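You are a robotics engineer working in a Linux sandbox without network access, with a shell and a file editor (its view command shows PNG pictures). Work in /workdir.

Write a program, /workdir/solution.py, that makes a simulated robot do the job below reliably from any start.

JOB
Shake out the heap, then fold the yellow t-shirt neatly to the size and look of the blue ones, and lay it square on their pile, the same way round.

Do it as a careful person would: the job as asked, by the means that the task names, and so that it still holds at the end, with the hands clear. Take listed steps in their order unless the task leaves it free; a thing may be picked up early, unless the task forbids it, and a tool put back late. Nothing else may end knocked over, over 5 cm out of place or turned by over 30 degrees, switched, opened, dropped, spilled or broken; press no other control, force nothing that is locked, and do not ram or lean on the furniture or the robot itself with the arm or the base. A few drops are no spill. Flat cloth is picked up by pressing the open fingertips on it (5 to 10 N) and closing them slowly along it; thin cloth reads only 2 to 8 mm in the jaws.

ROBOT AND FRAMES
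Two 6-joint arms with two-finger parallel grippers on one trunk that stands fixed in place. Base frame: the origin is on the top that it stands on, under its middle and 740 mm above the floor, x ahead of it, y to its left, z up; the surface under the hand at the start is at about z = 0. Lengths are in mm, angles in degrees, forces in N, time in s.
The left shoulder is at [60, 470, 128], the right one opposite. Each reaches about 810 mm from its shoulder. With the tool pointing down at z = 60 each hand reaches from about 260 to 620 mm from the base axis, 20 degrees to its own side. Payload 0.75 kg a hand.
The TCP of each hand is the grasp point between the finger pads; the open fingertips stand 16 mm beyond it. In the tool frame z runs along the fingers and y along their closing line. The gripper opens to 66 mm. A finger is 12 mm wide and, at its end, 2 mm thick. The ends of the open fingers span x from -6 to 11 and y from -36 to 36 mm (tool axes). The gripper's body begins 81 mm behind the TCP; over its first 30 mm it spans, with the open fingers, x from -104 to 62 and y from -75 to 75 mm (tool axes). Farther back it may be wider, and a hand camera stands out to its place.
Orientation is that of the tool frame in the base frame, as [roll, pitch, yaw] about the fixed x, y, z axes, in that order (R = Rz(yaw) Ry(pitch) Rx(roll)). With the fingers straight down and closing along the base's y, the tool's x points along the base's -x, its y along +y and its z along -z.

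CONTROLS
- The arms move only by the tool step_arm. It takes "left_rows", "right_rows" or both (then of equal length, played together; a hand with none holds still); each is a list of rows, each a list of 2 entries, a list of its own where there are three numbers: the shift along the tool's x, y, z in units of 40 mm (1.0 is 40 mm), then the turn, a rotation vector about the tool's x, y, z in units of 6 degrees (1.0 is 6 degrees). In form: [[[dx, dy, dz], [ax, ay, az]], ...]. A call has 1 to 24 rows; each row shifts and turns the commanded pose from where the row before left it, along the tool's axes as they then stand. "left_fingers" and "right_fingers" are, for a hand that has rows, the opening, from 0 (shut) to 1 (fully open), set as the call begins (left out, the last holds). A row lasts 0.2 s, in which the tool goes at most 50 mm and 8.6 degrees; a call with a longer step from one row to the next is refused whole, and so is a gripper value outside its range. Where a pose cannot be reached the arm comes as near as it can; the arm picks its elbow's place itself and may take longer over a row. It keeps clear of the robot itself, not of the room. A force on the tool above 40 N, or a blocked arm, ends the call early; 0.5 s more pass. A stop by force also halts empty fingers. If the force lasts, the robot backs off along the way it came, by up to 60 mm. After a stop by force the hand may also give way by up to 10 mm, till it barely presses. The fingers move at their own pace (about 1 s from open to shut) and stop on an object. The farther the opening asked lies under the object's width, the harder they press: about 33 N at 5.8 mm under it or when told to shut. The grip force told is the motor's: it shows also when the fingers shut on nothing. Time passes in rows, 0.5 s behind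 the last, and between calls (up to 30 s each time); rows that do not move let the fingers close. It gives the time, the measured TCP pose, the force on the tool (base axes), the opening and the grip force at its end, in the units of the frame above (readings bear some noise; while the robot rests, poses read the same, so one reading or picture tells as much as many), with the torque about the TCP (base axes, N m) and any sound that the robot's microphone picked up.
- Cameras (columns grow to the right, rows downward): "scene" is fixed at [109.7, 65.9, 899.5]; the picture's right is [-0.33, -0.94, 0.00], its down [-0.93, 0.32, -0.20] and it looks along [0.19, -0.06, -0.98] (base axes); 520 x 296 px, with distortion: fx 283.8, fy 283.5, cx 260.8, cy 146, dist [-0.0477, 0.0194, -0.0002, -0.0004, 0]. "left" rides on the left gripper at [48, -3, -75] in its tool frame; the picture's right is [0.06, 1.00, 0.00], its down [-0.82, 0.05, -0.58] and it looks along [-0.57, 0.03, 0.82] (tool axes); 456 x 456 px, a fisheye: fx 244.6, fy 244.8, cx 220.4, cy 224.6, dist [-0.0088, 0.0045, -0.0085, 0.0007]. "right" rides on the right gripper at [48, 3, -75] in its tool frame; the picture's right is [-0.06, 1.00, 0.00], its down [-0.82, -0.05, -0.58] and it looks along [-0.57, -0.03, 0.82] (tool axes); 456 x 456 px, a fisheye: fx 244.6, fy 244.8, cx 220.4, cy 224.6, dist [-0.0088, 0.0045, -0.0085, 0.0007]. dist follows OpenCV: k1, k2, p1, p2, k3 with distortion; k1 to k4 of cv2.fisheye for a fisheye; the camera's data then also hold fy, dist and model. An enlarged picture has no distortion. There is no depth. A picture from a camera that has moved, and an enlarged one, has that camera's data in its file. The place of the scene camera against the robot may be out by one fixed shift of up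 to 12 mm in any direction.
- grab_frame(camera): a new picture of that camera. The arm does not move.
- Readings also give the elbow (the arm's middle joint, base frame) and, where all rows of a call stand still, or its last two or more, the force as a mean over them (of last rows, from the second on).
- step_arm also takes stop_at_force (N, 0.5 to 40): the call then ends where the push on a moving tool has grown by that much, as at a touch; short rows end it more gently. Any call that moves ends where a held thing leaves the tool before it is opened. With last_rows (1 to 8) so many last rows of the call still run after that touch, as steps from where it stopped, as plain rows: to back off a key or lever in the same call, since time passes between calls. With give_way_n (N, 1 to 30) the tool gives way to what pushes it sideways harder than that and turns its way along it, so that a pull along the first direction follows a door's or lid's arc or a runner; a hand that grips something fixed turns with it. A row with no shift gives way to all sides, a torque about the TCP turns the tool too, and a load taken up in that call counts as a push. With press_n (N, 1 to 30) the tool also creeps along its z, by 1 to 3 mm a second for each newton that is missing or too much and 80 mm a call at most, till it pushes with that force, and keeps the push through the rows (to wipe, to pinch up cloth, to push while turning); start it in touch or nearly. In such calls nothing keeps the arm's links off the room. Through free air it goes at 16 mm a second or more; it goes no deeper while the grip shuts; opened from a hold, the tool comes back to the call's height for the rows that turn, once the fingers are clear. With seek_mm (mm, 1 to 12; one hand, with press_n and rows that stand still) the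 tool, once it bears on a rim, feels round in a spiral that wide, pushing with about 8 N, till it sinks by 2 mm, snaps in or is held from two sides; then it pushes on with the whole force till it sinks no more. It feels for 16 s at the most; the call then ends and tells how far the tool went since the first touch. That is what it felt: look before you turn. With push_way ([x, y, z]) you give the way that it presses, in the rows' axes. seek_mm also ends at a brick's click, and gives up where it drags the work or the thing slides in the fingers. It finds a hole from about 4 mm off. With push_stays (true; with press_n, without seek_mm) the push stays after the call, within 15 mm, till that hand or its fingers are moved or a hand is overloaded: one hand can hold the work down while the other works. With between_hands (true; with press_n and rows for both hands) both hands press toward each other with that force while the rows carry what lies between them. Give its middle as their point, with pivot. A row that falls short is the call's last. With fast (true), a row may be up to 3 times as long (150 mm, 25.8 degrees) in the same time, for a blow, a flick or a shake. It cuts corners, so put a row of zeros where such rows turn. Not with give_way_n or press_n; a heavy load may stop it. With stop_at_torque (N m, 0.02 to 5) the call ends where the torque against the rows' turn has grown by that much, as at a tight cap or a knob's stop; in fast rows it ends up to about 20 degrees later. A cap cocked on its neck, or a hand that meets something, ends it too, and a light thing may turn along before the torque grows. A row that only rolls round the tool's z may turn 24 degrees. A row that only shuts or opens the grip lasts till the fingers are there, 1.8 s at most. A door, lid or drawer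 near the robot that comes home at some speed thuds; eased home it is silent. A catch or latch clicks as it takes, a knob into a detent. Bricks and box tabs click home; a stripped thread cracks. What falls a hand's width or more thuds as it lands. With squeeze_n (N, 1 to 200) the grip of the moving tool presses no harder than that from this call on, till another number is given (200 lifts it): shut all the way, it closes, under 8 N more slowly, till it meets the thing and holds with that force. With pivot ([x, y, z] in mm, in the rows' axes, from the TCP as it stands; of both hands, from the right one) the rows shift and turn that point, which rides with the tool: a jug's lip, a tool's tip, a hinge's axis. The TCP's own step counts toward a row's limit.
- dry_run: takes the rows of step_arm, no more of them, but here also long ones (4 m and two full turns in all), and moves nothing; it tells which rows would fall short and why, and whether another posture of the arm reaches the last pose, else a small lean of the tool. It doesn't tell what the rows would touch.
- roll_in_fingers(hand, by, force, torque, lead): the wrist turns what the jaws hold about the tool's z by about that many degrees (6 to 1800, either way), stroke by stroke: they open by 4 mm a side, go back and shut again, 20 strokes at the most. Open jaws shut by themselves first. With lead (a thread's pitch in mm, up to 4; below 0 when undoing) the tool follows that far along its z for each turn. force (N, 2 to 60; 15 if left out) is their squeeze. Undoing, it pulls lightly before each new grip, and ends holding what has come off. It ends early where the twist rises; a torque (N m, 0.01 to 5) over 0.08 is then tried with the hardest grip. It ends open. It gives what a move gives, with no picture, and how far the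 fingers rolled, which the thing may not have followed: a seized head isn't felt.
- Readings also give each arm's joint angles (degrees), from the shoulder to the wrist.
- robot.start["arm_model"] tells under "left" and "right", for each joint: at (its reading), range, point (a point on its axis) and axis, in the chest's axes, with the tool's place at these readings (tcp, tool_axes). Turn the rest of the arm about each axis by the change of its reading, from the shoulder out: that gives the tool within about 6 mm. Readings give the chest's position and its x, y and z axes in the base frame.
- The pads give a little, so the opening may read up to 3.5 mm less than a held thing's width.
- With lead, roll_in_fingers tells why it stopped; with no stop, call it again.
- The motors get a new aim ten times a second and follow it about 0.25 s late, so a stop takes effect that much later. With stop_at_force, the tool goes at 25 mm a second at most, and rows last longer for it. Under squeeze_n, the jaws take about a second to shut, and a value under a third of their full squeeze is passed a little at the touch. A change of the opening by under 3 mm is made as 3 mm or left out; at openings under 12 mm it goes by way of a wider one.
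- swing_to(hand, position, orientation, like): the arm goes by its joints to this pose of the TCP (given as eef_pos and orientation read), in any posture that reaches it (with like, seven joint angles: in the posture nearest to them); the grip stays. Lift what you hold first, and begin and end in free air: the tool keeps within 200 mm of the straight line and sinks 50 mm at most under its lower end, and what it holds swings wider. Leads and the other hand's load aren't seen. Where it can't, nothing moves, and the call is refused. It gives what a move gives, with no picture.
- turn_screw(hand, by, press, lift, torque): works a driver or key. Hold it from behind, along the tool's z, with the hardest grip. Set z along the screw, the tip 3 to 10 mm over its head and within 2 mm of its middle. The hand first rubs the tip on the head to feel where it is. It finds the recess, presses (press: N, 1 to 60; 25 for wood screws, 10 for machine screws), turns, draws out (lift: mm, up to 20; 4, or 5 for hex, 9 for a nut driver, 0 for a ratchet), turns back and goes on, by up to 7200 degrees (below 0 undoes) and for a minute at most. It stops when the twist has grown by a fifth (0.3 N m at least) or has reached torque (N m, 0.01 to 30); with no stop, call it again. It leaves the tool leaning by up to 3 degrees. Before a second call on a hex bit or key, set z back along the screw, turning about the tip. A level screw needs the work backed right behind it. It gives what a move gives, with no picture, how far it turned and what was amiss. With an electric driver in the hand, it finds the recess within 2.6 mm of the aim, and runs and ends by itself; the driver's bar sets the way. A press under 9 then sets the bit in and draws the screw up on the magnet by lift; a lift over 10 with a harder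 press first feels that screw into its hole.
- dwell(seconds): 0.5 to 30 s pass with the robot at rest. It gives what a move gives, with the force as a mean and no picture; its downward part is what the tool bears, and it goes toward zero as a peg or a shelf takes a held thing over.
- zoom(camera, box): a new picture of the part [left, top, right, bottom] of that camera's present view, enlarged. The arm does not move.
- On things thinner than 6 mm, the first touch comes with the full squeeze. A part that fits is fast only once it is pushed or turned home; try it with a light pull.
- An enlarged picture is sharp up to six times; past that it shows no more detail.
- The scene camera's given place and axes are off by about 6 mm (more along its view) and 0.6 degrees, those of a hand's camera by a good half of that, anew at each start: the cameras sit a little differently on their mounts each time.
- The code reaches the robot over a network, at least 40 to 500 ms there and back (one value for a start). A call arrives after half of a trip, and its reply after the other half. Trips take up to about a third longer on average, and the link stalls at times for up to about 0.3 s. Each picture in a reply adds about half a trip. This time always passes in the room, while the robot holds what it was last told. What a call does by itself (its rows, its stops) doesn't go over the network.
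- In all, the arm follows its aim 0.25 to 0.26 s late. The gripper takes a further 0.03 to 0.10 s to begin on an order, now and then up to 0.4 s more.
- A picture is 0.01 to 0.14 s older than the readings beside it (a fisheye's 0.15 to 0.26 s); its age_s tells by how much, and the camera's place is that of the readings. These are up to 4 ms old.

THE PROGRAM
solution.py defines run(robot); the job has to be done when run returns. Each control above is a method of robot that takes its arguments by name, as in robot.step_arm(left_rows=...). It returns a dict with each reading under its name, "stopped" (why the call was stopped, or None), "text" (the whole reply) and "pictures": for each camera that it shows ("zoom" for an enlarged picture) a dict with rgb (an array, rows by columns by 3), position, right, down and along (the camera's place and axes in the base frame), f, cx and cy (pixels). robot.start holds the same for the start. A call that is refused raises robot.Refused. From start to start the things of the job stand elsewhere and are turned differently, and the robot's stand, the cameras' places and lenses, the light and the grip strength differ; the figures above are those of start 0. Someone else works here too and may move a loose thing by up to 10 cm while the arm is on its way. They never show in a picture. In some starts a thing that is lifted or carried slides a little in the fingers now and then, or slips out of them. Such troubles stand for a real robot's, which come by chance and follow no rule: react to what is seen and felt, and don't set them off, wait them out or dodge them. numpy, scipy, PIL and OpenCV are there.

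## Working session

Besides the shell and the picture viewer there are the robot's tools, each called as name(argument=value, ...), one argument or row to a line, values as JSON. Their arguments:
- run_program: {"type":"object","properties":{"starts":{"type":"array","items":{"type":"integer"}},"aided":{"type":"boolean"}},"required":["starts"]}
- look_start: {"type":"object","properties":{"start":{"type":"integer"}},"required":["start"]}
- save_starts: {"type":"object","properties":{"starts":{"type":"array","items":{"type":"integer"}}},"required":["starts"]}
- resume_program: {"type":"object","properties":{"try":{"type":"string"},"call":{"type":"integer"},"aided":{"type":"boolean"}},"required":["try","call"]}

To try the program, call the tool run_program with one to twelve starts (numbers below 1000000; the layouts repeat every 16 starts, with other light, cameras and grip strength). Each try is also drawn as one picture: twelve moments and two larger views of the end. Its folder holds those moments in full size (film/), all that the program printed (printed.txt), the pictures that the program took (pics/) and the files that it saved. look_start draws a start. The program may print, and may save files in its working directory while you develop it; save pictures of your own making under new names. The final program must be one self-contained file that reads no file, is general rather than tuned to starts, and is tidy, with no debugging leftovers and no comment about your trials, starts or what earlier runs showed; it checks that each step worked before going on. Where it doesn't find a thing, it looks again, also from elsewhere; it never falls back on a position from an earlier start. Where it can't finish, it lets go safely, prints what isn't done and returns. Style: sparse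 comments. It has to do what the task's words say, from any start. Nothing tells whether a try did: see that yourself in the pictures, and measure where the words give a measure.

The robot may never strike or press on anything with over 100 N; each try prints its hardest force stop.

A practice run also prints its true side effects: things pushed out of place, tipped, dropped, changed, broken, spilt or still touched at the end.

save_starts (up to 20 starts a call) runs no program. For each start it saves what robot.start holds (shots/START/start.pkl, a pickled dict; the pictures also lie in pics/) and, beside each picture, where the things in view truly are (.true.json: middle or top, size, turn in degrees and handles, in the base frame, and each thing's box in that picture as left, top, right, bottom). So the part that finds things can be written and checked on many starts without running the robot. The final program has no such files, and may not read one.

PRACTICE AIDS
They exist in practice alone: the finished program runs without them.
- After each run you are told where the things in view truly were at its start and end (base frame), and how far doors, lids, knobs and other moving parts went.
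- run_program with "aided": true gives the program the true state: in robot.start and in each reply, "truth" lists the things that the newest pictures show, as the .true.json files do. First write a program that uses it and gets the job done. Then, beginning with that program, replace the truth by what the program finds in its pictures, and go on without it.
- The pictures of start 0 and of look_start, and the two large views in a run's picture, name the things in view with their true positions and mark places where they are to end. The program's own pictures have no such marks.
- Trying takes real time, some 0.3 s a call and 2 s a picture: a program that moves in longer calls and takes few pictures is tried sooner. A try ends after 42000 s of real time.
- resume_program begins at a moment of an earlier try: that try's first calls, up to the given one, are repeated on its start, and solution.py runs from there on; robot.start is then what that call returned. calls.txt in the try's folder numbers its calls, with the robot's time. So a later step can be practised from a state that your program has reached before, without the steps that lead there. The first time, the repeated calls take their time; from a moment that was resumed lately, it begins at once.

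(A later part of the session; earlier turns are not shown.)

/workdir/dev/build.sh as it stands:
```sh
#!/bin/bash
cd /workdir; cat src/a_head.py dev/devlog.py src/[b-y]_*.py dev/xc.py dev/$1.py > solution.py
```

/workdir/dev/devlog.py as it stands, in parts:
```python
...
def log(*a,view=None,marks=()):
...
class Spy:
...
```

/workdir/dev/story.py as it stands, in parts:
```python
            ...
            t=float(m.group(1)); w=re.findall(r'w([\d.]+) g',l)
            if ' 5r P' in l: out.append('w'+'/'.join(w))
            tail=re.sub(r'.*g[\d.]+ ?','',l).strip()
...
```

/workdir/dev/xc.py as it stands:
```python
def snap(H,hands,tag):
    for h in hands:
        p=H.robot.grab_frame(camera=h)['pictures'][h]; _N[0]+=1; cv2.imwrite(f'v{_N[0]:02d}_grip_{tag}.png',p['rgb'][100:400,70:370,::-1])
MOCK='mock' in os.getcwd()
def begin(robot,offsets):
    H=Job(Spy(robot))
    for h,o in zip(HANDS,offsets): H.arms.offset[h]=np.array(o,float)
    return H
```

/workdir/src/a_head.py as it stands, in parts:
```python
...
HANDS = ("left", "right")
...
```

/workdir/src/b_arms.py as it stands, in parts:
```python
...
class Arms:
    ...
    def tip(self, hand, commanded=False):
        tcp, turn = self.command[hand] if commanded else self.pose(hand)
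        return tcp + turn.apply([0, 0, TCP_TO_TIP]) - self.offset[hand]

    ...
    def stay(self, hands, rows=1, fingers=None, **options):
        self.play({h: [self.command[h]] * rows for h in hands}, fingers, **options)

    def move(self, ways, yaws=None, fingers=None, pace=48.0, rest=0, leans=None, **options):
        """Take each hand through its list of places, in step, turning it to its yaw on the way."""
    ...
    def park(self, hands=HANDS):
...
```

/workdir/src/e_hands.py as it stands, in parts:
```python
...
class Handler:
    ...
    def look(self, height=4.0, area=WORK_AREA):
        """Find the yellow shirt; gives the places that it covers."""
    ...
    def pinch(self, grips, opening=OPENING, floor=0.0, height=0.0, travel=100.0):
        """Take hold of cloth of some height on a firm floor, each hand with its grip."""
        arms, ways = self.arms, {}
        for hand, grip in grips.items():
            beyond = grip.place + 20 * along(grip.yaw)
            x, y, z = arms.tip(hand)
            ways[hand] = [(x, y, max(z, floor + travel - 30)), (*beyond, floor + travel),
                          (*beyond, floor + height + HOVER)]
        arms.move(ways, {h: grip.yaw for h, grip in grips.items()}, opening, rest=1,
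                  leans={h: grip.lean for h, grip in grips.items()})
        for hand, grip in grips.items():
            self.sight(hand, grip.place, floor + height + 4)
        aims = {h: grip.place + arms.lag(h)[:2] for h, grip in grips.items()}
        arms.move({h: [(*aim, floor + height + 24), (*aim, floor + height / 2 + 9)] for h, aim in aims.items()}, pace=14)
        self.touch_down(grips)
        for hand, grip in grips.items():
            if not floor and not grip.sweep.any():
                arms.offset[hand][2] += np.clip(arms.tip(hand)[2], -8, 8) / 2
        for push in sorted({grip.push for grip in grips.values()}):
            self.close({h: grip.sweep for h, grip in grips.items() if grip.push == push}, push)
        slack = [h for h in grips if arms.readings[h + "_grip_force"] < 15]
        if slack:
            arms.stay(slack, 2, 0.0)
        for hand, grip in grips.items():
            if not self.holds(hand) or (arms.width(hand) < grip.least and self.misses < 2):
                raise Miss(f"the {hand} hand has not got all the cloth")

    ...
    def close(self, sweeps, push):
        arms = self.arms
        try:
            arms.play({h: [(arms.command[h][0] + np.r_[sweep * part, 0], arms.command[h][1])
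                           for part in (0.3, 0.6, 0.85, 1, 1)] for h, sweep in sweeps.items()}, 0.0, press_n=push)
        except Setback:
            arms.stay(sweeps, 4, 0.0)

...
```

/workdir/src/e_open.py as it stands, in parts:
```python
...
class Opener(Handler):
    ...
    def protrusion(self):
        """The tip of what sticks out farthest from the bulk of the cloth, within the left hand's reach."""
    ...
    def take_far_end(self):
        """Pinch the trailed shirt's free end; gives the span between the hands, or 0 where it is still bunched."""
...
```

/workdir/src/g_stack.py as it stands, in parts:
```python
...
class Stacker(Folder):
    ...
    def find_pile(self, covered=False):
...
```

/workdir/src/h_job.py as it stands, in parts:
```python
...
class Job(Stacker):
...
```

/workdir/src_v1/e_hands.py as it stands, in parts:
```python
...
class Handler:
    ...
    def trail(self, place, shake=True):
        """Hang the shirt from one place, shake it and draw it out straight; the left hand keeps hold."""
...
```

```bash
cd /workdir; for d in runs/034_*; do echo $d; tail -5 $d/log.txt | cut -c1-150; done
```

```text
runs/034_start0
  [20 t=41.3 +92] 5r P R[184  99  17] F[-2 -2  9] w3.6 g13.7 
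  [21 t=42.4 +11] 2r  R[184  99  17] F[-1 -2  8] w3.6 g14.3 
  [22 t=43.5 +20] 2r  R[184  99  17] F[-1 -2  8] w3.6 g14.5 
  [23 t=44.6 +7] 2r  R[184  99  17] F[ 0 -3  8] w3.6 g14.0 
  [24 t=45.8 +14] 2r  R[184  94  33] F[ 3 16 -2] w3.1 g12.6 
runs/034_start1
  [20 t=37.2 +92] 5r P R[295  60  21] F[ 4 10  9] w3.7 g10.5 
  [21 t=38.2 +13] 2r  R[295  60  21] F[ 4 10  9] w3.7 g9.9 
  [22 t=39.1 +12] 2r  R[295  60  21] F[ 4 10  9] w3.7 g10.1 
  [23 t=40.1 +12] 2r  R[295  60  21] F[ 3 10 10] w3.7 g10.1 
  [24 t=41.1 +19] 2r  R[291  54  35] F[ 0  1 -4] w3.7 g10.1 
runs/034_start10
  [21 t=40.9 +104] 5r P R[256  45  19] F[0 1 8] w3.1 g9.0 
  [22 t=42.0 +21] 2r  R[256  45  19] F[-1  1  9] w3.1 g8.3 
  [23 t=43.1 +11] 2r  R[256  45  19] F[-1  0  7] w3.1 g7.9 
  [24 t=44.2 +21] 2r  R[256  45  19] F[-1  0 10] w3.1 g8.0 
  [25 t=45.1 +9] 1r  R[256  40  38] F[-1 -1 -2] w3.1 g8.9 
runs/034_start20
  [18 t=29.0 +20] 4r  R[344  16  20] F[ 5 10  0] w39.9 g0.0 
  [19 t=30.4 +21] 4r P R[345  18  19] F[4 7 5] w39.9 g0.1 
  [20 t=33.0 +34] 5r P R[351  16  20] F[1 2 7] w3.0 g33.2 
  [21 t=34.0 +10] 2r  R[351  16  20] F[2 2 7] w3.0 g33.0 
  [22 t=34.7 +9] 1r  R[347  12  39] F[-2 -1 -3] w3.0 g33.4 
runs/034_start21
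  [17 t=33.0 +22] 3r  R[256  58  20] F[ 5 12  2] w40.0 g0.1 
  [18 t=34.6 +19] 4r P R[256  60  20] F[4 7 7] w40.0 g0.1 
  [19 t=38.0 +52] 5r P R[257  62  20] F[-1 -1  8] w3.5 g22.6 
  [20 t=39.3 +20] 2r  R[257  62  20] F[ 0 -2  8] w3.5 g22.2 
  [21 t=40.3 +12] 1r  R[254  57  40] F[-2 -5 -2] w3.5 g21.8 
runs/034_start4
  [21 t=44.4 +101] 5r P R[367  27  21] F[-3 -9  8] w4.2 g6.1 
  [22 t=45.6 +22] 2r  R[367  27  21] F[-3 -8  7] w4.2 g6.1 
  [23 t=46.8 +14] 2r  R[367  27  21] F[-3 -8  8] w4.2 g6.0 
  [24 t=48.0 +11] 2r  R[367  27  21] F[-3 -9  7] w4.2 g6.1 
  [25 t=49.2 +13] 2r  R[364  24  34] F[ 4  6 -3] w4.0 g5.7 
runs/034_start5
  [17 t=32.5 +23] 3r  R[306  40  19] F[ 7 13  0] w39.9 g0.1 
  [18 t=34.1 +21] 4r P R[306  42  19] F[5 9 7] w40.3 g0.4 
  [19 t=37.0 +39] 5r P R[300  46  19] F[1 5 9] w2.6 g20.6 
  [20 t=38.2 +25] 2r  R[300  47  19] F[ 2  7 11] w2.6 g21.1 
  [21 t=39.3 +24] 1r  R[301  44  51] F[ -5 -10  -1] w2.6 g21.3 
```

```bash
cd /workdir && python3 - <<'EOF'
def sub(path, old, new, count=1):
    s=open(path).read(); assert old in s, (path, old); open(path,'w').write(s.replace(old,new,count))
p='src/e_hands.py'
sub(p,'''        slack = [h for h in grips if arms.readings[h + "_grip_force"] < 15]
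        if slack:
            arms.stay(slack, 2, 0.0)
''','''        arms.stay(grips, 2, 0.0)
''')
sub(p,'''for h, sweep in sweeps.items()}, 0.0, press_n=push)''','''for h, sweep in sweeps.items()}, 0.11, press_n=push)''')
EOF
cat > dev/x17.py <<'EOF'
def run(robot):
    H=Job(Spy(robot)); H.arms.park(); H.find_pile(); H.look(); A=H.arms
    try:
        H.trail(H.protrusion())
        H.take_far_end()
        A.move({"right":[A.tip("right")+(0,0,40)]}); A.stay(HANDS,2,0.35)
    except Setback as e: log("SETBACK",e)
EOF
bash dev/build.sh x17
```

```text
(no output)
```

run_program(
  starts=[0,1,4,5,10,21],
  aided=true,
)

```text
start 0: the program ran to its end; ended at 48 s after 25 calls; force stops 0; side effects: small tee is still touched; picture: runs/035_start0/film.png
truly, at the start (base frame, mm): yellow t-shirt middle [224.0, 17.0, 32.0], its own corners (two of the hem, then the upper outer ends) [[220.0, 96.0, 1.0], [228.0, 24.0, 1.0], [126.0, -32.0, 1.0], [301.0, 72.0, 1.0]], the middle of its top edge [202.0, -67.0, 5.0], 21% lying open; folded blue t-shirt middle [310.0, -349.0, 31.0], turned 93.0 degrees; folded blue t-shirt middle [298.0, -355.0, 10.0], turned 91.0 degrees
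truly, at the end (base frame, mm): yellow t-shirt middle [352.0, 258.0, 16.0], its own corners (two of the hem, then the upper outer ends) [[223.0, 87.0, 2.0], [401.0, 164.0, 2.0], [413.0, 470.0, 32.0], [303.0, 108.0, 1.0]], the middle of its top edge [376.0, 318.0, 2.0], 37% lying open

start 1: the program ran to its end; ended at 39 s after 23 calls; force stops 0; side effects: small tee is still touched; picture: runs/035_start1/film.png
truly, at the start (base frame, mm): yellow t-shirt middle [252.0, -30.0, 35.0], its own corners (two of the hem, then the upper outer ends) [[208.0, -23.0, 1.0], [258.0, -3.0, 2.0], [368.0, -21.0, 1.0], [212.0, -88.0, 1.0]], the middle of its top edge [282.0, -31.0, 56.0], 18% lying open; folded blue t-shirt middle [339.0, -425.0, 31.0], turned 81.0 degrees; folded blue t-shirt middle [329.0, -422.0, 10.0], turned 79.0 degrees
truly, at the end (base frame, mm): yellow t-shirt middle [311.0, 273.0, 9.0], its own corners (two of the hem, then the upper outer ends) [[330.0, 11.0, 8.0], [226.0, 231.0, 31.0], [436.0, 485.0, 18.0], [239.0, 124.0, 1.0]], the middle of its top edge [369.0, 330.0, 2.0], 46% lying open

start 4: the program ran to its end; ended at 46 s after 25 calls; force stops 0; side effects: small tee is still touched; picture: runs/035_start4/film.png
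truly, at the start (base frame, mm): yellow t-shirt middle [202.0, 20.0, 35.0], its own corners (two of the hem, then the upper outer ends) [[158.0, 27.0, 1.0], [208.0, 47.0, 2.0], [318.0, 29.0, 1.0], [162.0, -38.0, 1.0]], the middle of its top edge [232.0, 19.0, 56.0], 18% lying open; folded blue t-shirt middle [308.0, -346.0, 31.0], turned 117.0 degrees; folded blue t-shirt middle [302.0, -351.0, 10.0], turned 114.0 degrees
truly, at the end (base frame, mm): yellow t-shirt middle [312.0, 274.0, 10.0], its own corners (two of the hem, then the upper outer ends) [[312.0, 16.0, 3.0], [219.0, 231.0, 27.0], [443.0, 470.0, 22.0], [259.0, 138.0, 1.0]], the middle of its top edge [353.0, 346.0, 2.0], 44% lying open; folded blue t-shirt middle [308.0, -346.0, 31.0], turned 117.0 degrees; folded blue t-shirt middle [302.0, -351.0, 10.0], turned 114.0 degrees

start 5: the program ran to its end; ended at 43 s after 23 calls; force stops 0; side effects: small tee is still touched; picture: runs/035_start5/film.png
truly, at the start (base frame, mm): yellow t-shirt middle [202.0, 20.0, 35.0], its own corners (two of the hem, then the upper outer ends) [[158.0, 27.0, 1.0], [208.0, 47.0, 2.0], [318.0, 29.0, 1.0], [162.0, -38.0, 1.0]], the middle of its top edge [232.0, 19.0, 56.0], 18% lying open; folded blue t-shirt middle [330.0, -344.0, 31.0], turned 85.0 degrees; folded blue t-shirt middle [320.0, -343.0, 10.0], turned 83.0 degrees
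truly, at the end (base frame, mm): yellow t-shirt middle [303.0, 247.0, 11.0], its own corners (two of the hem, then the upper outer ends) [[267.0, 4.0, 7.0], [231.0, 194.0, 15.0], [432.0, 458.0, 22.0], [226.0, 92.0, 1.0]], the middle of its top edge [369.0, 295.0, 2.0], 39% lying open; folded blue t-shirt middle [330.0, -344.0, 31.0], turned 85.0 degrees; folded blue t-shirt middle [320.0, -343.0, 10.0], turned 83.0 degrees

start 10: the program ran to its end; ended at 42 s after 25 calls; force stops 0; side effects: small tee is still touched; picture: runs/035_start10/film.png
truly, at the start (base frame, mm): yellow t-shirt middle [202.0, 20.0, 35.0], its own corners (two of the hem, then the upper outer ends) [[158.0, 27.0, 1.0], [208.0, 47.0, 2.0], [318.0, 29.0, 1.0], [162.0, -38.0, 1.0]], the middle of its top edge [232.0, 19.0, 56.0], 18% lying open; folded blue t-shirt middle [283.0, -318.0, 31.0], turned 118.0 degrees; folded blue t-shirt middle [276.0, -323.0, 10.0], turned 115.0 degrees
truly, at the end (base frame, mm): yellow t-shirt middle [304.0, 252.0, 9.0], its own corners (two of the hem, then the upper outer ends) [[306.0, -5.0, 2.0], [219.0, 205.0, 22.0], [427.0, 465.0, 23.0], [230.0, 119.0, 1.0]], the middle of its top edge [376.0, 306.0, 2.0], 45% lying open; folded blue t-shirt middle [283.0, -318.0, 31.0], turned 118.0 degrees; folded blue t-shirt middle [276.0, -323.0, 10.0], turned 115.0 degrees

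start 21: the program ran to its end; ended at 44 s after 23 calls; force stops 0; side effects: small tee is still touched; picture: runs/035_start21/film.png
truly, at the start (base frame, mm): yellow t-shirt middle [202.0, 20.0, 35.0], its own corners (two of the hem, then the upper outer ends) [[158.0, 27.0, 1.0], [208.0, 47.0, 2.0], [318.0, 29.0, 1.0], [162.0, -38.0, 1.0]], the middle of its top edge [232.0, 19.0, 56.0], 18% lying open; folded blue t-shirt middle [330.0, -344.0, 31.0], turned 85.0 degrees; folded blue t-shirt middle [320.0, -343.0, 10.0], turned 83.0 degrees
truly, at the end (base frame, mm): yellow t-shirt middle [318.0, 251.0, 11.0], its own corners (two of the hem, then the upper outer ends) [[296.0, 7.0, 8.0], [225.0, 206.0, 24.0], [448.0, 462.0, 14.0], [254.0, 118.0, 1.0]], the middle of its top edge [380.0, 315.0, 2.0], 39% lying open; folded blue t-shirt middle [330.0, -344.0, 31.0], turned 85.0 degrees; folded blue t-shirt middle [320.0, -343.0, 10.0], turned 83.0 degrees
```

```bash
cd /workdir; for d in runs/035_*; do echo $d; grep -A2 "5r P" $d/log.txt | cut -c1-150; tail -1 $d/log.txt; done
```

```text
runs/035_start0
  [11 t=15.7 +41] 5r P L[139 -38  15] F[ 1 -3  9] w6.4 g1.7 
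  [12 t=17.0 +15] 2r  L[139 -37  15] F[0 4 8] w4.5 g32.9 
  [13 t=21.3 +57] 18r  L[ 189 -112  526] F[-1  8 -7] w4.5 g33.0 
--
  [22 t=40.0 +41] 5r P R[235 114  19] F[ 2  5 10] w7.3 g0.2 
  [23 t=41.3 +21] 2r  R[235 114  19] F[3 8 9] w3.1 g28.8 
  [24 t=42.4 +15] 2r  R[232 109  34] F[ 4 14 -1] w3.1 g27.8 
  [25 t=48.3 +43] 2r  L[414 466  48] F[-6  0 -1] w23.5 g0.1 R[230 110  35] F[ 4 14 -1] w23.0 g0.1 
runs/035_start1
  [10 t=13.5 +38] 5r P L[364 -22  20] F[  4 -10  12] w5.8 g2.6 
  [11 t=14.7 +20] 2r  L[364 -22  20] F[ 0  1 10] w3.5 g26.2 
  [12 t=18.5 +43] 16r  L[190 -98 522] F[ 1 -1 -2] w3.3 g25.9 
--
  [20 t=35.2 +31] 5r P R[332  38  20] F[2 5 9] w7.5 g0.0 
  [21 t=36.4 +10] 2r  R[332  37  20] F[-5 -9  5] w2.3 g24.0 
  [22 t=37.2 +7] 1r  R[328  34  43] F[-4 -7 -2] w2.3 g24.6 
  [23 t=38.5 +14] 2r  L[414 483  48] F[-5 -1  1] w23.3 g0.1 R[328  34  44] F[-5 -8 -3] w23.3 g0.0 
runs/035_start10
  [11 t=13.9 +30] 5r P L[299  20  21] F[ 1 -2  4] w7.1 g2.6 stopped in row 4 (left hand): the held thing left the tool; the commanded pose is now the 
  [12 t=15.7 +28] 4r  L[299  20  22] F[ 0 -2  4] w3.2 g29.3 
  [13 t=16.8 +15] 2r  L[299  20  22] F[ 2 -2  3] w3.2 g29.3 
--
  [22 t=37.8 +32] 5r P R[309  33  18] F[3 8 8] w7.5 g0.9 
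  [23 t=39.1 +18] 2r  R[309  33  18] F[3 8 9] w2.9 g26.9 
  [24 t=40.0 +12] 1r  R[308  29  44] F[-4 -5 -2] w2.7 g26.5 
  [25 t=41.6 +16] 2r  L[405 459  51] F[-4 -1  0] w23.0 g0.0 R[308  29  46] F[-4 -7 -2] w22.8 g0.1 
runs/035_start21
  [10 t=15.0 +37] 5r P L[311  25  20] F[-2  4  8] w7.4 g1.6 
  [11 t=16.4 +25] 2r  L[311  25  20] F[-1  3  7] w3.6 g19.3 
  [12 t=20.4 +42] 16r  L[ 191 -112  525] F[-1  6 -6] w3.2 g18.9 
--
  [20 t=39.2 +27] 5r P R[293  45  18] F[-1 -1  9] w6.4 g1.2 
  [21 t=40.7 +17] 2r  R[293  47  19] F[ 2  4 11] w2.7 g22.0 
  [22 t=41.7 +13] 1r  R[293  44  43] F[-4 -8 -1] w2.6 g21.7 
  [23 t=43.5 +22] 2r  L[421 461  47] F[ 1 -1  0] w23.1 g0.0 R[293  44  44] F[ -5 -10  -2] w22.6 g0.0 
runs/035_start4
  [11 t=16.4 +37] 5r P L[309  35  19] F[1 3 8] w7.4 g2.0 
  [12 t=17.8 +20] 2r  L[310  35  19] F[ 1 -1  8] w3.5 g21.4 
  [13 t=21.8 +44] 16r  L[ 187 -100  527] F[-2  6 -6] w3.2 g20.2 
--
  [22 t=41.5 +29] 5r P R[330  40  21] F[5 9 8] w7.2 g0.6 
  [23 t=43.0 +19] 2r  R[330  40  21] F[6 8 8] w3.2 g21.4 
  [24 t=43.9 +13] 1r  R[325  35  42] F[-2 -4 -2] w3.0 g21.3 
  [25 t=46.0 +20] 2r  L[420 471  46] F[-5  0  0] w23.2 g0.1 R[324  35  42] F[2 3 0] w23.0 g0.1 
runs/035_start5
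  [10 t=15.0 +25] 5r P L[312  25  20] F[0 1 7] w7.6 g1.9 
  [11 t=16.4 +23] 2r  L[312  25  20] F[0 1 8] w4.0 g17.5 
  [12 t=20.5 +49] 16r  L[ 186 -113  525] F[ 0  0 -1] w3.6 g16.9 
--
  [20 t=38.4 +28] 5r P R[284  47  20] F[2 5 8] w7.3 g1.4 
  [21 t=39.7 +17] 2r  R[284  48  20] F[ 4  7 10] w3.3 g20.5 
  [22 t=40.8 +15] 1r  R[281  44  47] F[-4 -7 -2] w3.3 g21.3 
  [23 t=43.0 +25] 2r  L[410 463  46] F[ 0 -1  2] w23.4 g0.0 R[282  45  51] F[ -5 -11  -1] w23.4 g0.1 
```

```bash
cd /workdir && bash dev/build.sh x16 && python3 dev/mock.py 12 14:12:1 14:12:3 14:12:7 14:12:10 30:0:14 30:0:17 30:0:17 30:0:17 30:0:19 30:0:20 30:0:20 30:0:20 30:0:20 30:0:20 30:0:20 30:0:28 | tail -3; mkdir -p src_v3; cp src/* src_v3/
```

```text
Starting over, as the shirt lies on the pile, but its edges are off the pile's
END the shirt is not folded and stacked: the shirt does not lie open
mock done 147 calls 335 s; cpu 4.3
```

run_program(
  starts=[33,35,37,38,40,41,42,43,44,45,46,47],
  aided=true,
)

```text
start 33: the program ran to its end; ended at 476 s after 250 calls; force stops 0; side effects: none; picture: runs/036_start33/film.png
truly, at the start (base frame, mm): yellow t-shirt middle [252.0, -30.0, 35.0], its own corners (two of the hem, then the upper outer ends) [[208.0, -23.0, 1.0], [258.0, -3.0, 2.0], [368.0, -21.0, 1.0], [212.0, -88.0, 1.0]], the middle of its top edge [282.0, -31.0, 56.0], 18% lying open; folded blue t-shirt middle [339.0, -425.0, 31.0], turned 81.0 degrees; folded blue t-shirt middle [330.0, -422.0, 10.0], turned 79.0 degrees
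truly, at the end (base frame, mm): yellow t-shirt middle [346.0, -418.0, 60.0], its own corners (two of the hem, then the upper outer ends) [[257.0, -447.0, 46.0], [294.0, -413.0, 43.0], [277.0, -474.0, 60.0], [301.0, -395.0, 49.0]], the middle of its top edge [233.0, -416.0, 43.0], 24% lying open; folded blue t-shirt middle [328.0, -418.0, 31.0], turned 92.0 degrees; folded blue t-shirt middle [315.0, -422.0, 10.0], turned 92.0 degrees
Starting over, as the shirt is not folded and stacked: the sides are not folded neatly
END None

start 35: the program ran to its end; ended at 460 s after 272 calls; force stops 0; side effects: none; picture: runs/036_start35/film.png
truly, at the start (base frame, mm): yellow t-shirt middle [224.0, 17.0, 32.0], its own corners (two of the hem, then the upper outer ends) [[220.0, 96.0, 1.0], [228.0, 24.0, 1.0], [126.0, -32.0, 1.0], [301.0, 72.0, 1.0]], the middle of its top edge [202.0, -67.0, 5.0], 21% lying open; folded blue t-shirt middle [325.0, -299.0, 31.0], turned 111.0 degrees; folded blue t-shirt middle [317.0, -307.0, 10.0], turned 108.0 degrees
truly, at the end (base frame, mm): yellow t-shirt middle [178.0, 58.0, 10.0], its own corners (two of the hem, then the upper outer ends) [[151.0, 338.0, 11.0], [346.0, 131.0, 11.0], [160.0, -149.0, 8.0], [297.0, 41.0, 13.0]], the middle of its top edge [102.0, -87.0, 2.0], 44% lying open; folded blue t-shirt middle [315.0, -328.0, 31.0], turned 107.0 degrees; folded blue t-shirt middle [305.0, -337.0, 10.0], turned 106.0 degrees
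Gripping again: the left hand has not got all the cloth
Starting over, as the shirt lies on the pile, but its front does not show
Not done: the pile is not back in its place: the pile cannot be slid into place
END the shirt is not folded and stacked: the shirt does not lie open

start 37: the program ran to its end; ended at 396 s after 173 calls; force stops 0; side effects: none; picture: runs/036_start37/film.png
truly, at the start (base frame, mm): yellow t-shirt middle [202.0, 20.0, 35.0], its own corners (two of the hem, then the upper outer ends) [[158.0, 27.0, 1.0], [208.0, 47.0, 2.0], [318.0, 29.0, 1.0], [162.0, -38.0, 1.0]], the middle of its top edge [232.0, 19.0, 56.0], 18% lying open; folded blue t-shirt middle [330.0, -344.0, 31.0], turned 85.0 degrees; folded blue t-shirt middle [320.0, -343.0, 10.0], turned 83.0 degrees
truly, at the end (base frame, mm): yellow t-shirt middle [228.0, 114.0, 7.0], its own corners (two of the hem, then the upper outer ends) [[314.0, 82.0, 2.0], [108.0, -131.0, 2.0], [425.0, -16.0, 7.0], [125.0, 324.0, 25.0]], the middle of its top edge [347.0, 237.0, 2.0], 67% lying open; folded blue t-shirt middle [329.0, -351.0, 31.0], turned 89.0 degrees; folded blue t-shirt middle [319.0, -353.0, 10.0], turned 87.0 degrees
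Starting over, as the shirt lies on the pile, but its size is off
END the shirt is not folded and stacked: the shirt does not lie open

start 38: the program ran to its end; ended at 327 s after 159 calls; force stops 0; side effects: none; picture: runs/036_start38/film.png
truly, at the start (base frame, mm): yellow t-shirt middle [228.0, 20.0, 35.0], its own corners (two of the hem, then the upper outer ends) [[272.0, 13.0, 1.0], [222.0, -7.0, 2.0], [112.0, 10.0, 1.0], [268.0, 78.0, 1.0]], the middle of its top edge [198.0, 21.0, 56.0], 18% lying open; folded blue t-shirt middle [305.0, -332.0, 31.0], turned 66.0 degrees; folded blue t-shirt middle [296.0, -337.0, 10.0], turned 64.0 degrees
truly, at the end (base frame, mm): yellow t-shirt middle [308.0, -355.0, 59.0], its own corners (two of the hem, then the upper outer ends) [[245.0, -332.0, 45.0], [263.0, -327.0, 43.0], [222.0, -380.0, 53.0], [282.0, -291.0, 43.0]], the middle of its top edge [189.0, -314.0, 45.0], 25% lying open; folded blue t-shirt middle [294.0, -344.0, 31.0], turned 71.0 degrees; folded blue t-shirt middle [285.0, -344.0, 10.0], turned 69.0 degrees
Gripping again: the left hand has not got all the cloth
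END the shirt lies on the pile, but its size is off

start 40: the program ran to its end; ended at 465 s after 230 calls; force stops 0; side effects: none; picture: runs/036_start40/film.png
truly, at the start (base frame, mm): yellow t-shirt middle [252.0, 20.0, 35.0], its own corners (two of the hem, then the upper outer ends) [[208.0, 27.0, 1.0], [258.0, 47.0, 2.0], [368.0, 29.0, 1.0], [212.0, -38.0, 1.0]], the middle of its top edge [282.0, 19.0, 56.0], 18% lying open; folded blue t-shirt middle [268.0, -294.0, 31.0], turned 123.0 degrees; folded blue t-shirt middle [263.0, -299.0, 10.0], turned 120.0 degrees
truly, at the end (base frame, mm): yellow t-shirt middle [202.0, -131.0, 15.0], its own corners (two of the hem, then the upper outer ends) [[136.0, -43.0, 2.0], [172.0, -53.0, 15.0], [233.0, -50.0, 6.0], [172.0, -142.0, 23.0]], the middle of its top edge [151.0, -45.0, 2.0], 21% lying open; folded blue t-shirt middle [247.0, -299.0, 31.0], turned 116.0 degrees; folded blue t-shirt middle [238.0, -297.0, 10.0], turned 115.0 degrees
Pushing again: right hand out of reach, approached as far as the arm can
Gripping again: the left hand has not got all the cloth
Not done: the pile is not back in its place: the pile cannot be slid into place
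END the shirt is not folded and stacked: the pile cannot be slid into place

start 41: the program ran to its end; ended at 220 s after 122 calls; force stops 0; side effects: none; picture: runs/036_start41/film.png
truly, at the start (base frame, mm): yellow t-shirt middle [252.0, -30.0, 35.0], its own corners (two of the hem, then the upper outer ends) [[208.0, -23.0, 1.0], [258.0, -3.0, 2.0], [368.0, -21.0, 1.0], [212.0, -88.0, 1.0]], the middle of its top edge [282.0, -31.0, 56.0], 18% lying open; folded blue t-shirt middle [306.0, -360.0, 31.0], turned 86.0 degrees; folded blue t-shirt middle [296.0, -359.0, 10.0], turned 84.0 degrees
truly, at the end (base frame, mm): yellow t-shirt middle [337.0, -380.0, 60.0], its own corners (two of the hem, then the upper outer ends) [[258.0, -392.0, 44.0], [305.0, -359.0, 44.0], [268.0, -434.0, 57.0], [288.0, -333.0, 42.0]], the middle of its top edge [213.0, -378.0, 43.0], 24% lying open; folded blue t-shirt middle [301.0, -365.0, 31.0], turned 89.0 degrees; folded blue t-shirt middle [290.0, -366.0, 10.0], turned 88.0 degrees
END None

start 42: the program ran to its end; ended at 224 s after 121 calls; force stops 0; side effects: none; picture: runs/036_start42/film.png
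truly, at the start (base frame, mm): yellow t-shirt middle [202.0, 20.0, 35.0], its own corners (two of the hem, then the upper outer ends) [[158.0, 27.0, 1.0], [208.0, 47.0, 2.0], [318.0, 29.0, 1.0], [162.0, -38.0, 1.0]], the middle of its top edge [232.0, 19.0, 56.0], 18% lying open; folded blue t-shirt middle [283.0, -318.0, 31.0], turned 118.0 degrees; folded blue t-shirt middle [276.0, -323.0, 10.0], turned 115.0 degrees
truly, at the end (base frame, mm): yellow t-shirt middle [305.0, -339.0, 60.0], its own corners (two of the hem, then the upper outer ends) [[261.0, -419.0, 48.0], [225.0, -338.0, 46.0], [271.0, -426.0, 58.0], [261.0, -314.0, 60.0]], the middle of its top edge [202.0, -396.0, 43.0], 26% lying open; folded blue t-shirt middle [283.0, -334.0, 31.0], turned 114.0 degrees; folded blue t-shirt middle [275.0, -338.0, 10.0], turned 112.0 degrees
END None

start 43: the program ran to its end; ended at 225 s after 118 calls; force stops 0; side effects: none; picture: runs/036_start43/film.png
truly, at the start (base frame, mm): yellow t-shirt middle [252.0, -30.0, 35.0], its own corners (two of the hem, then the upper outer ends) [[208.0, -23.0, 1.0], [258.0, -3.0, 2.0], [368.0, -21.0, 1.0], [212.0, -88.0, 1.0]], the middle of its top edge [282.0, -31.0, 56.0], 18% lying open; folded blue t-shirt middle [316.0, -422.0, 31.0], turned 79.0 degrees; folded blue t-shirt middle [306.0, -420.0, 10.0], turned 76.0 degrees
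truly, at the end (base frame, mm): yellow t-shirt middle [331.0, -435.0, 60.0], its own corners (two of the hem, then the upper outer ends) [[239.0, -444.0, 43.0], [268.0, -430.0, 43.0], [241.0, -467.0, 57.0], [300.0, -369.0, 58.0]], the middle of its top edge [217.0, -427.0, 48.0], 23% lying open; folded blue t-shirt middle [305.0, -415.0, 31.0], turned 74.0 degrees; folded blue t-shirt middle [295.0, -413.0, 10.0], turned 74.0 degrees
END None

start 44: the program ran to its end; ended at 283 s after 152 calls; force stops 1, the hardest at 49 N; side effects: none; picture: runs/036_start44/film.png
truly, at the start (base frame, mm): yellow t-shirt middle [224.0, 17.0, 32.0], its own corners (two of the hem, then the upper outer ends) [[220.0, 96.0, 1.0], [228.0, 24.0, 1.0], [126.0, -32.0, 1.0], [301.0, 72.0, 1.0]], the middle of its top edge [202.0, -67.0, 5.0], 21% lying open; folded blue t-shirt middle [323.0, -369.0, 31.0], turned 72.0 degrees; folded blue t-shirt middle [313.0, -371.0, 10.0], turned 69.0 degrees
truly, at the end (base frame, mm): yellow t-shirt middle [324.0, -391.0, 56.0], its own corners (two of the hem, then the upper outer ends) [[225.0, -391.0, 46.0], [261.0, -318.0, 43.0], [247.0, -425.0, 61.0], [276.0, -338.0, 45.0]], the middle of its top edge [214.0, -372.0, 43.0], 27% lying open; folded blue t-shirt middle [321.0, -377.0, 31.0], turned 73.0 degrees; folded blue t-shirt middle [312.0, -375.0, 10.0], turned 73.0 degrees
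Pushing again: stopped in row 4 (right hand): the force on the tool passed its limit at 49 N (the readings are from after the stop); the commanded pose is now the measured one
Not done: the pile is not back in its place: the pile cannot be slid into place
END None

start 45: the program ran to its end; ended at 359 s after 192 calls; force stops 0; side effects: none; picture: runs/036_start45/film.png
truly, at the start (base frame, mm): yellow t-shirt middle [274.0, 17.0, 32.0], its own corners (two of the hem, then the upper outer ends) [[270.0, 96.0, 1.0], [278.0, 24.0, 1.0], [176.0, -32.0, 1.0], [351.0, 72.0, 1.0]], the middle of its top edge [252.0, -67.0, 5.0], 21% lying open; folded blue t-shirt middle [273.0, -326.0, 31.0], turned 93.0 degrees; folded blue t-shirt middle [261.0, -332.0, 10.0], turned 90.0 degrees
truly, at the end (base frame, mm): yellow t-shirt middle [223.0, 75.0, 9.0], its own corners (two of the hem, then the upper outer ends) [[193.0, -119.0, 2.0], [228.0, -83.0, 2.0], [184.0, 191.0, 21.0], [427.0, 48.0, 7.0]], the middle of its top edge [247.0, 221.0, 5.0], 58% lying open; folded blue t-shirt middle [270.0, -336.0, 31.0], turned 94.0 degrees; folded blue t-shirt middle [257.0, -339.0, 10.0], turned 92.0 degrees
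Starting over, as the shirt lies on the pile, but its edges are off the pile's
END the shirt is not folded and stacked: the shirt does not lie open

start 46: the program ran to its end; ended at 311 s after 163 calls; force stops 0; side effects: none; picture: runs/036_start46/film.png
truly, at the start (base frame, mm): yellow t-shirt middle [206.0, 23.0, 32.0], its own corners (two of the hem, then the upper outer ends) [[210.0, -56.0, 1.0], [202.0, 16.0, 1.0], [304.0, 72.0, 1.0], [129.0, -32.0, 1.0]], the middle of its top edge [228.0, 107.0, 5.0], 21% lying open; folded blue t-shirt middle [325.0, -353.0, 31.0], turned 88.0 degrees; folded blue t-shirt middle [315.0, -353.0, 10.0], turned 85.0 degrees
truly, at the end (base frame, mm): yellow t-shirt middle [327.0, -354.0, 58.0], its own corners (two of the hem, then the upper outer ends) [[232.0, -362.0, 49.0], [264.0, -343.0, 43.0], [268.0, -405.0, 67.0], [275.0, -310.0, 50.0]], the middle of its top edge [214.0, -354.0, 43.0], 25% lying open; folded blue t-shirt middle [308.0, -351.0, 31.0], turned 89.0 degrees; folded blue t-shirt middle [299.0, -351.0, 10.0], turned 88.0 degrees
Gripping again: the right hand has not got all the cloth
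END None

start 47: the program ran to its end; ended at 310 s after 192 calls; force stops 0; side effects: small tee is still touched; picture: runs/036_start47/film.png
truly, at the start (base frame, mm): yellow t-shirt middle [228.0, 20.0, 35.0], its own corners (two of the hem, then the upper outer ends) [[272.0, 13.0, 1.0], [222.0, -7.0, 2.0], [112.0, 10.0, 1.0], [268.0, 78.0, 1.0]], the middle of its top edge [198.0, 21.0, 56.0], 18% lying open; folded blue t-shirt middle [254.0, -301.0, 31.0], turned 86.0 degrees; folded blue t-shirt middle [244.0, -301.0, 10.0], turned 84.0 degrees
truly, at the end (base frame, mm): yellow t-shirt middle [258.0, -332.0, 59.0], its own corners (two of the hem, then the upper outer ends) [[163.0, -368.0, 54.0], [201.0, -310.0, 43.0], [195.0, -389.0, 66.0], [208.0, -282.0, 43.0]], the middle of its top edge [140.0, -335.0, 43.0], 25% lying open; folded blue t-shirt middle [246.0, -318.0, 31.0], turned 89.0 degrees; folded blue t-shirt middle [235.0, -320.0, 10.0], turned 86.0 degrees
Gripping again: the left hand has not got all the cloth
Gripping again: the left hand has not got all the cloth
Pushing again: right hand out of reach, approached as far as the arm can
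END None
```

```bash
cd /workdir && sed -i "s/if ' 5r P' in l: out.append('w'+'\/'.join(w))/if ' 5r P' in last and ' 5r P' not in l: out.append('w'+'\/'.join(w))\n            last=l/" dev/story.py && python3 dev/story.py 36 | cut -c1-250; python3 dev/flaw.py 36 2>/dev/null
```

```text
== 33 end t 476.2 
   v04 t12 fit0.363 -- (195,20,235,0,0) w3.9 rope444 w3.1 
   v08 t64 fit0.933 -- (190,108,216,46,58) lay363 w2.2/2.8 
   v12 t99 fit0.973 FU (262,39,270,357,152) lay381 w3.1/3.4 
   v16 t123 fit0.971 F- (229,31,271,362,85) w3.1/3.1 
   t145 <v19> strip 427 [168, 146, 128] 6.1 -6 !d stacked: the sides are not folded neatly 
   v22 t152 fit0.804 -- (312,41,269,180,-0) w3.9 rope375 w7.0 
   v26 t207 fit0.859 -U (122,77,124,151,51) w3.6 rope403 w2.0 
   v30 t261 fit0.882 -U (159,81,234,41,56) lay336 w3.1/3.4 
   v34 t291 fit0.918 -- (207,32,257,10,104) lay351 w3.1/3.1 
   v38 t319 fit0.955 FU (250,36,267,-1,150) lay382 w3.6/7.0 
   v42 t348 fit0.959 F- (229,32,270,3,78) w3.1/2.2 
   t369 <v45> strip 434 [170, 148, 128] 2.5 -2 w7.3 
   t398 <v48> half 214 [171, 155] 2.1 -77 push 90 240 26 
   t418 <v52> half 213 [171, 155] 2.2 -77 STOP:stopped in row 5 (right hand): the held  w8.7/7.0 
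   t453 <v57> laid [0.85 0.46 0.82 0.65 0.17 0.21 0.25] [([295.0, -173.0, 31.0], 23 push 270 252 -21
== 35 end t 460.4 
   v03 t7 fit0.529 -- (301,-131,73,365,-16) w3.4 rope451 w2.7 
   v07 t59 fit0.928 -- (220,90,206,47,65) lay366 w3.4/2.3 
   v11 t94 fit0.957 FU (262,71,269,-3,142) lay387 STOP:stopped in row 1 (right hand): the held  w3.0/3.8 
   v15 t124 fit0.965 F- (241,70,273,0,88) w3.0/2.3 
   t147 <v18> strip 436 [176, 153, 138] 6.4 -10 w4.9 
   t174 <v21> half 225 [178, 159] 6.0 -84 push 90 114 -9 
   t195 <v26> half 225 [178, 159] 6.0 -84 STOP:stopped in row 5 (right hand): the held  w4.2/6.5 !the left hand has not got all the cloth 
   t214 <v29> half 224 [178, 155] 0.9 -85 
   t218 <v32> half 224 [178, 155] 0.9 -85 STOP:stopped in row 5 (left hand): the held t w4.6/6.8 
   t259 <v37> laid [1.43 2.11 2.16 2.53 0.27 1.05 9.  ] [([298.0, -198.0, 31.0], 11 !, but its front does not show STOP:stopped in row 5 (left hand): the held t w4.9 push 270 84 -7 
   v43 t307 fit0.742 -- (428,306,79,-0,0) w4.2 rope447 w3.4 
   v47 t361 fit0.747 -- (113,78,43,221,6) push 270 18 4 push 90 18 4 push 90 12 3 push 90 12 3 push 90 12 3 push 90 12 3
== 37 end t 395.0 
   v02 t3 fit0.366 -- (147,75,235,-0,0) w3.9 rope452 w3.3 
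   v06 t64 fit0.94 -- (182,104,218,46,52) lay360 w3.6/3.0 
   v10 t101 fit0.958 FU (258,41,271,0,138) lay382 w3.3/3.9 
   v14 t131 fit0.974 F- (241,30,271,362,91) w7.8/2.4 
   t163 <v17> strip 434 [181, 163, 153] 8.7 -9 STOP:stopped in row 5 (right hand): the held  w6.3 
   t199 <v20> half 228 [182, 166] 3.6 -80 push 90 162 22 
   t217 <v23> half 228 [182, 166] 3.9 -80 w7.8/7.5 
   t259 <v28> laid [1.03 1.23 0.83 1.02 0.78 0.84 0.74] [([310.0, -180.0, 31.0], 18 !, but its size is off STOP:stopped in row 2 (left hand): the held t w3.6 push 270 96 -18 
   v32 t310 fit0.776 -- (317,433,337,268,-2) w7.5 rope428 w3.3 
   v36 t378 fit0.912 -U (190,105,217,49,55) push 270 66 -11
== 38 end t 326.9 
   v02 t3 fit0.355 -- (192,76,41,180,-0) w3.2 rope403 w3.2 
   v06 t62 fit0.772 -- (291,145,265,236,37) w3.8 rope409 w2.9 
   v10 t122 fit0.89 -- (160,86,216,46,47) lay340 w2.9/2.9 
   v14 t154 fit0.971 FU (259,38,268,356,150) lay373 w3.2/3.2 
   v18 t182 fit0.972 F- (239,47,270,1,83) w3.2/2.6 
   t206 <v21> strip 428 [174, 150, 134] 8.5 -9 w5.1 
   t234 <v24> half 227 [175, 156] 2.7 -82 push 90 174 38 
   t252 <v27> half 225 [175, 156] 2.7 -82 STOP:stopped in row 5 (left hand): the held t w4.2/3.8 !the left hand has not got all the cloth 
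   t273 <v30> half 225 [176, 151] 1.1 -83 
   t273 <v32> half 225 [176, 151] 1.1 -82 w7.7/8.3 
   t312 <v37> laid [0.96 1.28 0.55 0.17 0.2  0.32 0.66] [([314.0, -162.0, 31.0], 12 push 270 174 -33
== 40 end t 465.4 
   v02 t3 fit0.359 -- (213,111,34,180,0) w2.7 rope450 w3.3 
   v06 t57 fit0.945 -- (167,114,220,43,44) lay363 STOP:stopped in row 1 (right hand): the held  w3.6/3.0 
   v10 t91 fit0.91 -U (245,117,262,4,130) lay357 w3.3/3.3 
   v14 t121 fit0.963 F- (238,89,266,-1,135) lay373 w3.3/3.0 
   v18 t148 fit0.962 FU (235,104,268,-3,133) lay391 w3.0/2.7 
   v22 t174 fit0.967 F- (227,97,269,3,80) w3.3/2.4 
   t199 <v25> strip 434 [172, 151, 131] 6.8 -2 w4.8 
   t231 <v28> half 223 [174, 157] 2.8 -79 push 90 162 -36 push 270 54 -12 push 90 36 -8 !right hand out of reach, approached as far 
   t273 <v33> half 220 [174, 154] 1.5 -89 w0.0/0.0 !the left hand has not got all the cloth 
   t300 <v36> half 222 [176, 156] 2.1 -90 push 270 24 -5 push 90 24 2 push 0 18 -2 push 180 30 -3 push 0 12 -2 push 180 36 -5 push 270 66 15 push 90 48 11 push 270 30 7 push 90 48 11 push 270 24 5 push 90 36 8
== 41 end t 220.0 
   v02 t2 fit0.354 -- (183,27,233,-0,0) w3.8 rope419 w6.4 
   v06 t61 fit0.877 -- (160,98,225,42,43) lay357 STOP:stopped in row 1 (right hand): the held  w2.2/3.6 
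   v10 t89 fit0.955 FU (251,34,266,-1,130) lay374 w3.4/3.5 
   v14 t114 fit0.979 F- (226,31,271,2,83) w2.8/2.2 
   t134 <v17> strip 430 [182, 156, 140] 6.6 -3 w6.9 
   t164 <v20> half 228 [183, 158] 2.2 -81 push 90 168 14 
   t178 <v23> half 228 [183, 158] 2.2 -81 STOP:stopped in row 5 (left hand): the held t w6.3/7.3 
   t208 <v28> laid [0.79 0.48 0.76 0.21 0.23 0.32 0.64] [([288.0, -193.0, 31.0], 12 push 270 162 -18
== 42 end t 223.8 
   v02 t3 fit0.368 -- (83,-27,261,78,5) w3.6 rope455 w2.8 
   v06 t56 fit0.939 -- (152,66,219,43,45) lay353 w2.8/2.8 
   v10 t84 fit0.972 FU (258,73,271,355,144) lay386 w3.4/3.4 
   v14 t114 fit0.969 F- (227,71,271,3,76) w3.1/2.2 
   t137 <v17> strip 435 [173, 155, 138] 5.4 2 w4.8 
   t163 <v20> half 224 [173, 163] 3.5 -80 push 90 132 -25 
   t178 <v23> half 224 [173, 163] 3.7 -80 STOP:stopped in row 5 (left hand): the held t w5.3/6.5 
   t210 <v28> laid [0.7  0.58 0.67 0.33 0.51 0.63 0.52] [([249.0, -179.0, 31.0], 0. push 270 138 15
== 43 end t 224.8 
   v02 t3 fit0.363 -- (203,37,232,0,0) w2.9 rope451 w3.8 
   v06 t60 fit0.953 -- (176,114,217,46,54) lay363 w2.9/2.4 
   v10 t87 fit0.956 FU (254,40,268,361,134) lay383 w2.9/3.6 
   v14 t111 fit0.975 F- (225,32,269,3,80) w3.1/2.4 
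   t133 <v17> strip 434 [174, 150, 138] 6.6 -1 w5.3 
   t159 <v20> half 228 [173, 155] 1.3 -79 push 90 216 30 
   t175 <v23> half 228 [173, 155] 1.4 -79 STOP:stopped in row 5 (left hand): the held t w4.3/6.5 
   t211 <v28> laid [0.82 0.32 0.9  0.77 0.44 0.84 0.76] [([294.0, -197.0, 31.0], 17 push 270 228 -44
== 44 end t 283.1 
   v02 t3 fit0.399 -- (253,-61,213,180,0) w4.8 rope435 w3.7 
   v06 t57 fit0.914 -- (220,84,211,46,64) lay363 w3.3/3.0 
   v10 t88 fit0.948 FU (257,35,268,1,141) lay389 w3.3/3.3 
   v14 t111 fit0.965 F- (234,38,270,2,87) w3.3/2.2 
   t137 <v17> strip 437 [178, 152, 136] 7.3 -6 w8.1 
   t172 <v20> half 223 [178, 156] 1.9 -81 push 90 186 36 
   t188 <v23> half 223 [178, 156] 2.0 -81 w8.1/7.8 
   t221 <v28> laid [0.61 0.27 0.7  0.52 0.17 0.53 0.88] [([319.0, -178.0, 31.0], 14 push 270 186 -41 push 180 24 -5 push 90 24 -5 STOP:stopped in row 4 (right hand): the force !stopped in row 4 (right hand): the force o push 90 24 -5 push 90 24 -5 pu
== 45 end t 358.5 
   v02 t3 fit0.411 -- (317,-54,209,180,-0) w6.3 rope436 w4.0 
   v06 t60 fit0.958 -- (168,109,216,47,53) lay361 w2.6/3.0 
   v10 t91 fit0.953 FU (235,60,265,-0,127) lay380 w6.9/3.3 
   v14 t120 fit0.968 F- (238,36,269,3,86) w3.0/2.3 
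   t141 <v17> strip 436 [182, 158, 140] 6.7 -5 w5.0 
   t170 <v20> half 222 [183, 161] 2.2 -81 push 90 132 0 
   t184 <v23> half 222 [183, 161] 2.2 -81 STOP:stopped in row 5 (right hand): the held  w4.6/5.0 
   t219 <v28> laid [1.05 0.5  0.79 0.2  0.36 0.42 0.52] [([264.0, -181.0, 31.0], 2. !, but its edges are off the pile's STOP:stopped in row 1 (left hand): the held t w3.0 push 270 102 0 
   v32 t259 fit0.831 -- (264,302,331,274,-3) STOP:stopped in row 3 (left hand): the held t w3.6 rope396 w3.6 
   v36 t311 fit0.834 -- (41,122,316,330,4) lay356 w3.3/4.6 
   v40 t346 fit0.868 -- (150,99,122,146,32) push 270 42 2
== 46 end t 311.1 
   v02 t3 fit0.395 -- (314,13,51,0,-0) w3.7 rope436 w3.3 
   v06 t58 fit0.91 -- (178,100,215,47,49) lay348 STOP:stopped in row 1 (right hand): the held  w3.0/3.0 
   v10 t89 fit0.935 -U (253,44,262,363,134) lay361 w3.7/3.0 
   v14 t119 fit0.963 F- (252,32,266,359,143) lay371 STOP:stopped in row 2 (right hand): the held  w3.3/3.0 
   v18 t144 fit0.968 FU (252,44,269,-2,136) lay387 w3.3/3.3 
   v22 t170 fit0.972 F- (230,35,269,362,82) w3.3/2.2 
   t192 <v25> strip 438 [183, 156, 134] 6.0 -4 w4.1 !the right hand has not got all the cloth 
   t212 <v27> strip 432 [183, 158, 136] 4.8 -4 w6.3 
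   t243 <v30> half 217 [182, 159] 1.0 -78 push 90 156 21 
   t259 <v33> half 217 [182, 159] 1.0 -78 w4.4/7.8 
   t298 <v38> laid [0.25 0.1  0.86 0.02 0.27 0.21 0.34] [([301.0, -206.0, 31.0], 15 push 270 150 -16
== 47 end t 310.1 
   v03 t6 fit0.378 -- (313,-20,58,0,-0) w3.9 rope441 w3.6 
   v07 t57 fit0.913 -- (211,90,211,46,56) lay365 w3.1/2.9 
   v11 t86 fit0.965 FU (245,61,265,360,134) lay387 w7.8/3.9 
   v15 t115 fit0.968 F- (238,63,273,2,89) w3.1/2.1 
   t136 <v18> strip 433 [170, 147, 141] 7.7 -9 w4.7 
   t161 <v21> half 220 [172, 157] 0.9 -80 push 90 114 9 
   t178 <v25> half 220 [172, 157] 0.9 -80 w2.3/4.2 !the left hand has not got all the cloth 
   t195 <v28> half 220 [174, 152] 1.6 -82 
   t195 <v30> half 221 [174, 152] 1.6 -82 w2.6/8.6 !the left hand has not got all the cloth 
   t217 <v33> half 221 [175, 154] 2.1 -83 
   t217 <v35> half 221 [175, 153] 1.7 -83 w2.6/8.6 
   t250 <v40> laid [0.96 0.52 0.87 0.4  0.1  0.95 0.62] [([255.0, -177.0, 31.0], 4. push 270 126 -21 push 180 24 -5 push 90 12 -3 !right hand out of reach, approached as far push 270 30 -7
edges size square askew bulge collar front
36  33 v57 0.85 0.46 0.82 0.66 0.17 0.21 0.25 ok  [-114  -77] [129 101] [5. 2.] neck [-95   6] [[115, 62], [-72, 97], [-98, -77], [108, -63]] top 88.0
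36  35 v37 1.43 2.11 2.16 2.53 0.27 1.05 9.00 BAD [-97 -78] [132  65] [nan nan] neck [-100  -36] [[122, 42], [-83, 63], [-113, -85], [109, -93]] top 85.0
36  37 v28 1.01 1.22 0.83 0.97 0.78 0.84 0.74 BAD [-133 -112] [120 102] [ -4. -13.] neck [-116  -33] [[107, 70], [-108, 78], [-100, -114], [94, -74]] top 81.0
36  38 v37 0.97 1.28 0.55 0.18 0.20 0.32 0.67 BAD [-121  -87] [127  75] [ -2. -13.] neck [-108   -6] [[120, 55], [-117, 48], [-113, -81], [106, -77]] top 84.0
36  41 v28 0.79 0.49 0.76 0.23 0.23 0.32 0.65 ok  [-108  -99] [138  80] [ 20. -16.] neck [-88 -14] [[122, 59], [-56, 77], [-87, -97], [103, -86]] top 95.0
36  42 v28 0.72 0.60 0.67 0.36 0.51 0.63 0.51 ok  [-120 -100] [128  80] [ 15. -14.] neck [-98 -22] [[106, 65], [-99, 75], [-84, -99], [112, -75]] top 88.0
36  43 v28 0.79 0.32 0.90 0.77 0.44 0.84 0.75 ok  [ -99 -103] [134  78] [ 21. -19.] neck [-83 -35] [[115, 62], [-84, 65], [-57, -104], [130, -49]] top 92.0
36  44 v28 0.64 0.29 0.71 0.57 0.17 0.53 0.89 ok  [-120 -107] [122  82] [ 10. -25.] neck [-101  -26] [[107, 61], [-88, 80], [-90, -113], [113, -69]] top 77.0
36  45 v28 1.05 0.52 0.78 0.27 0.36 0.53 0.51 BAD [-103  -93] [143  97] [25. -6.] neck [-85 -16] [[117, 61], [-82, 85], [-67, -104], [125, -62]] top 89.0
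36  46 v38 0.26 0.13 0.87 0.09 0.21 0.21 0.33 ok  [-111  -92] [127  98] [16. -8.] neck [-94  -5] [[115, 65], [-79, 92], [-85, -101], [118, -66]] top 80.0
36  47 v40 0.93 0.51 0.87 0.37 0.10 0.95 0.61 ok  [-121 -102] [119  75] [  3. -15.] neck [-106  -20] [[103, 59], [-101, 71], [-100, -97], [111, -66]] top 87.0
```

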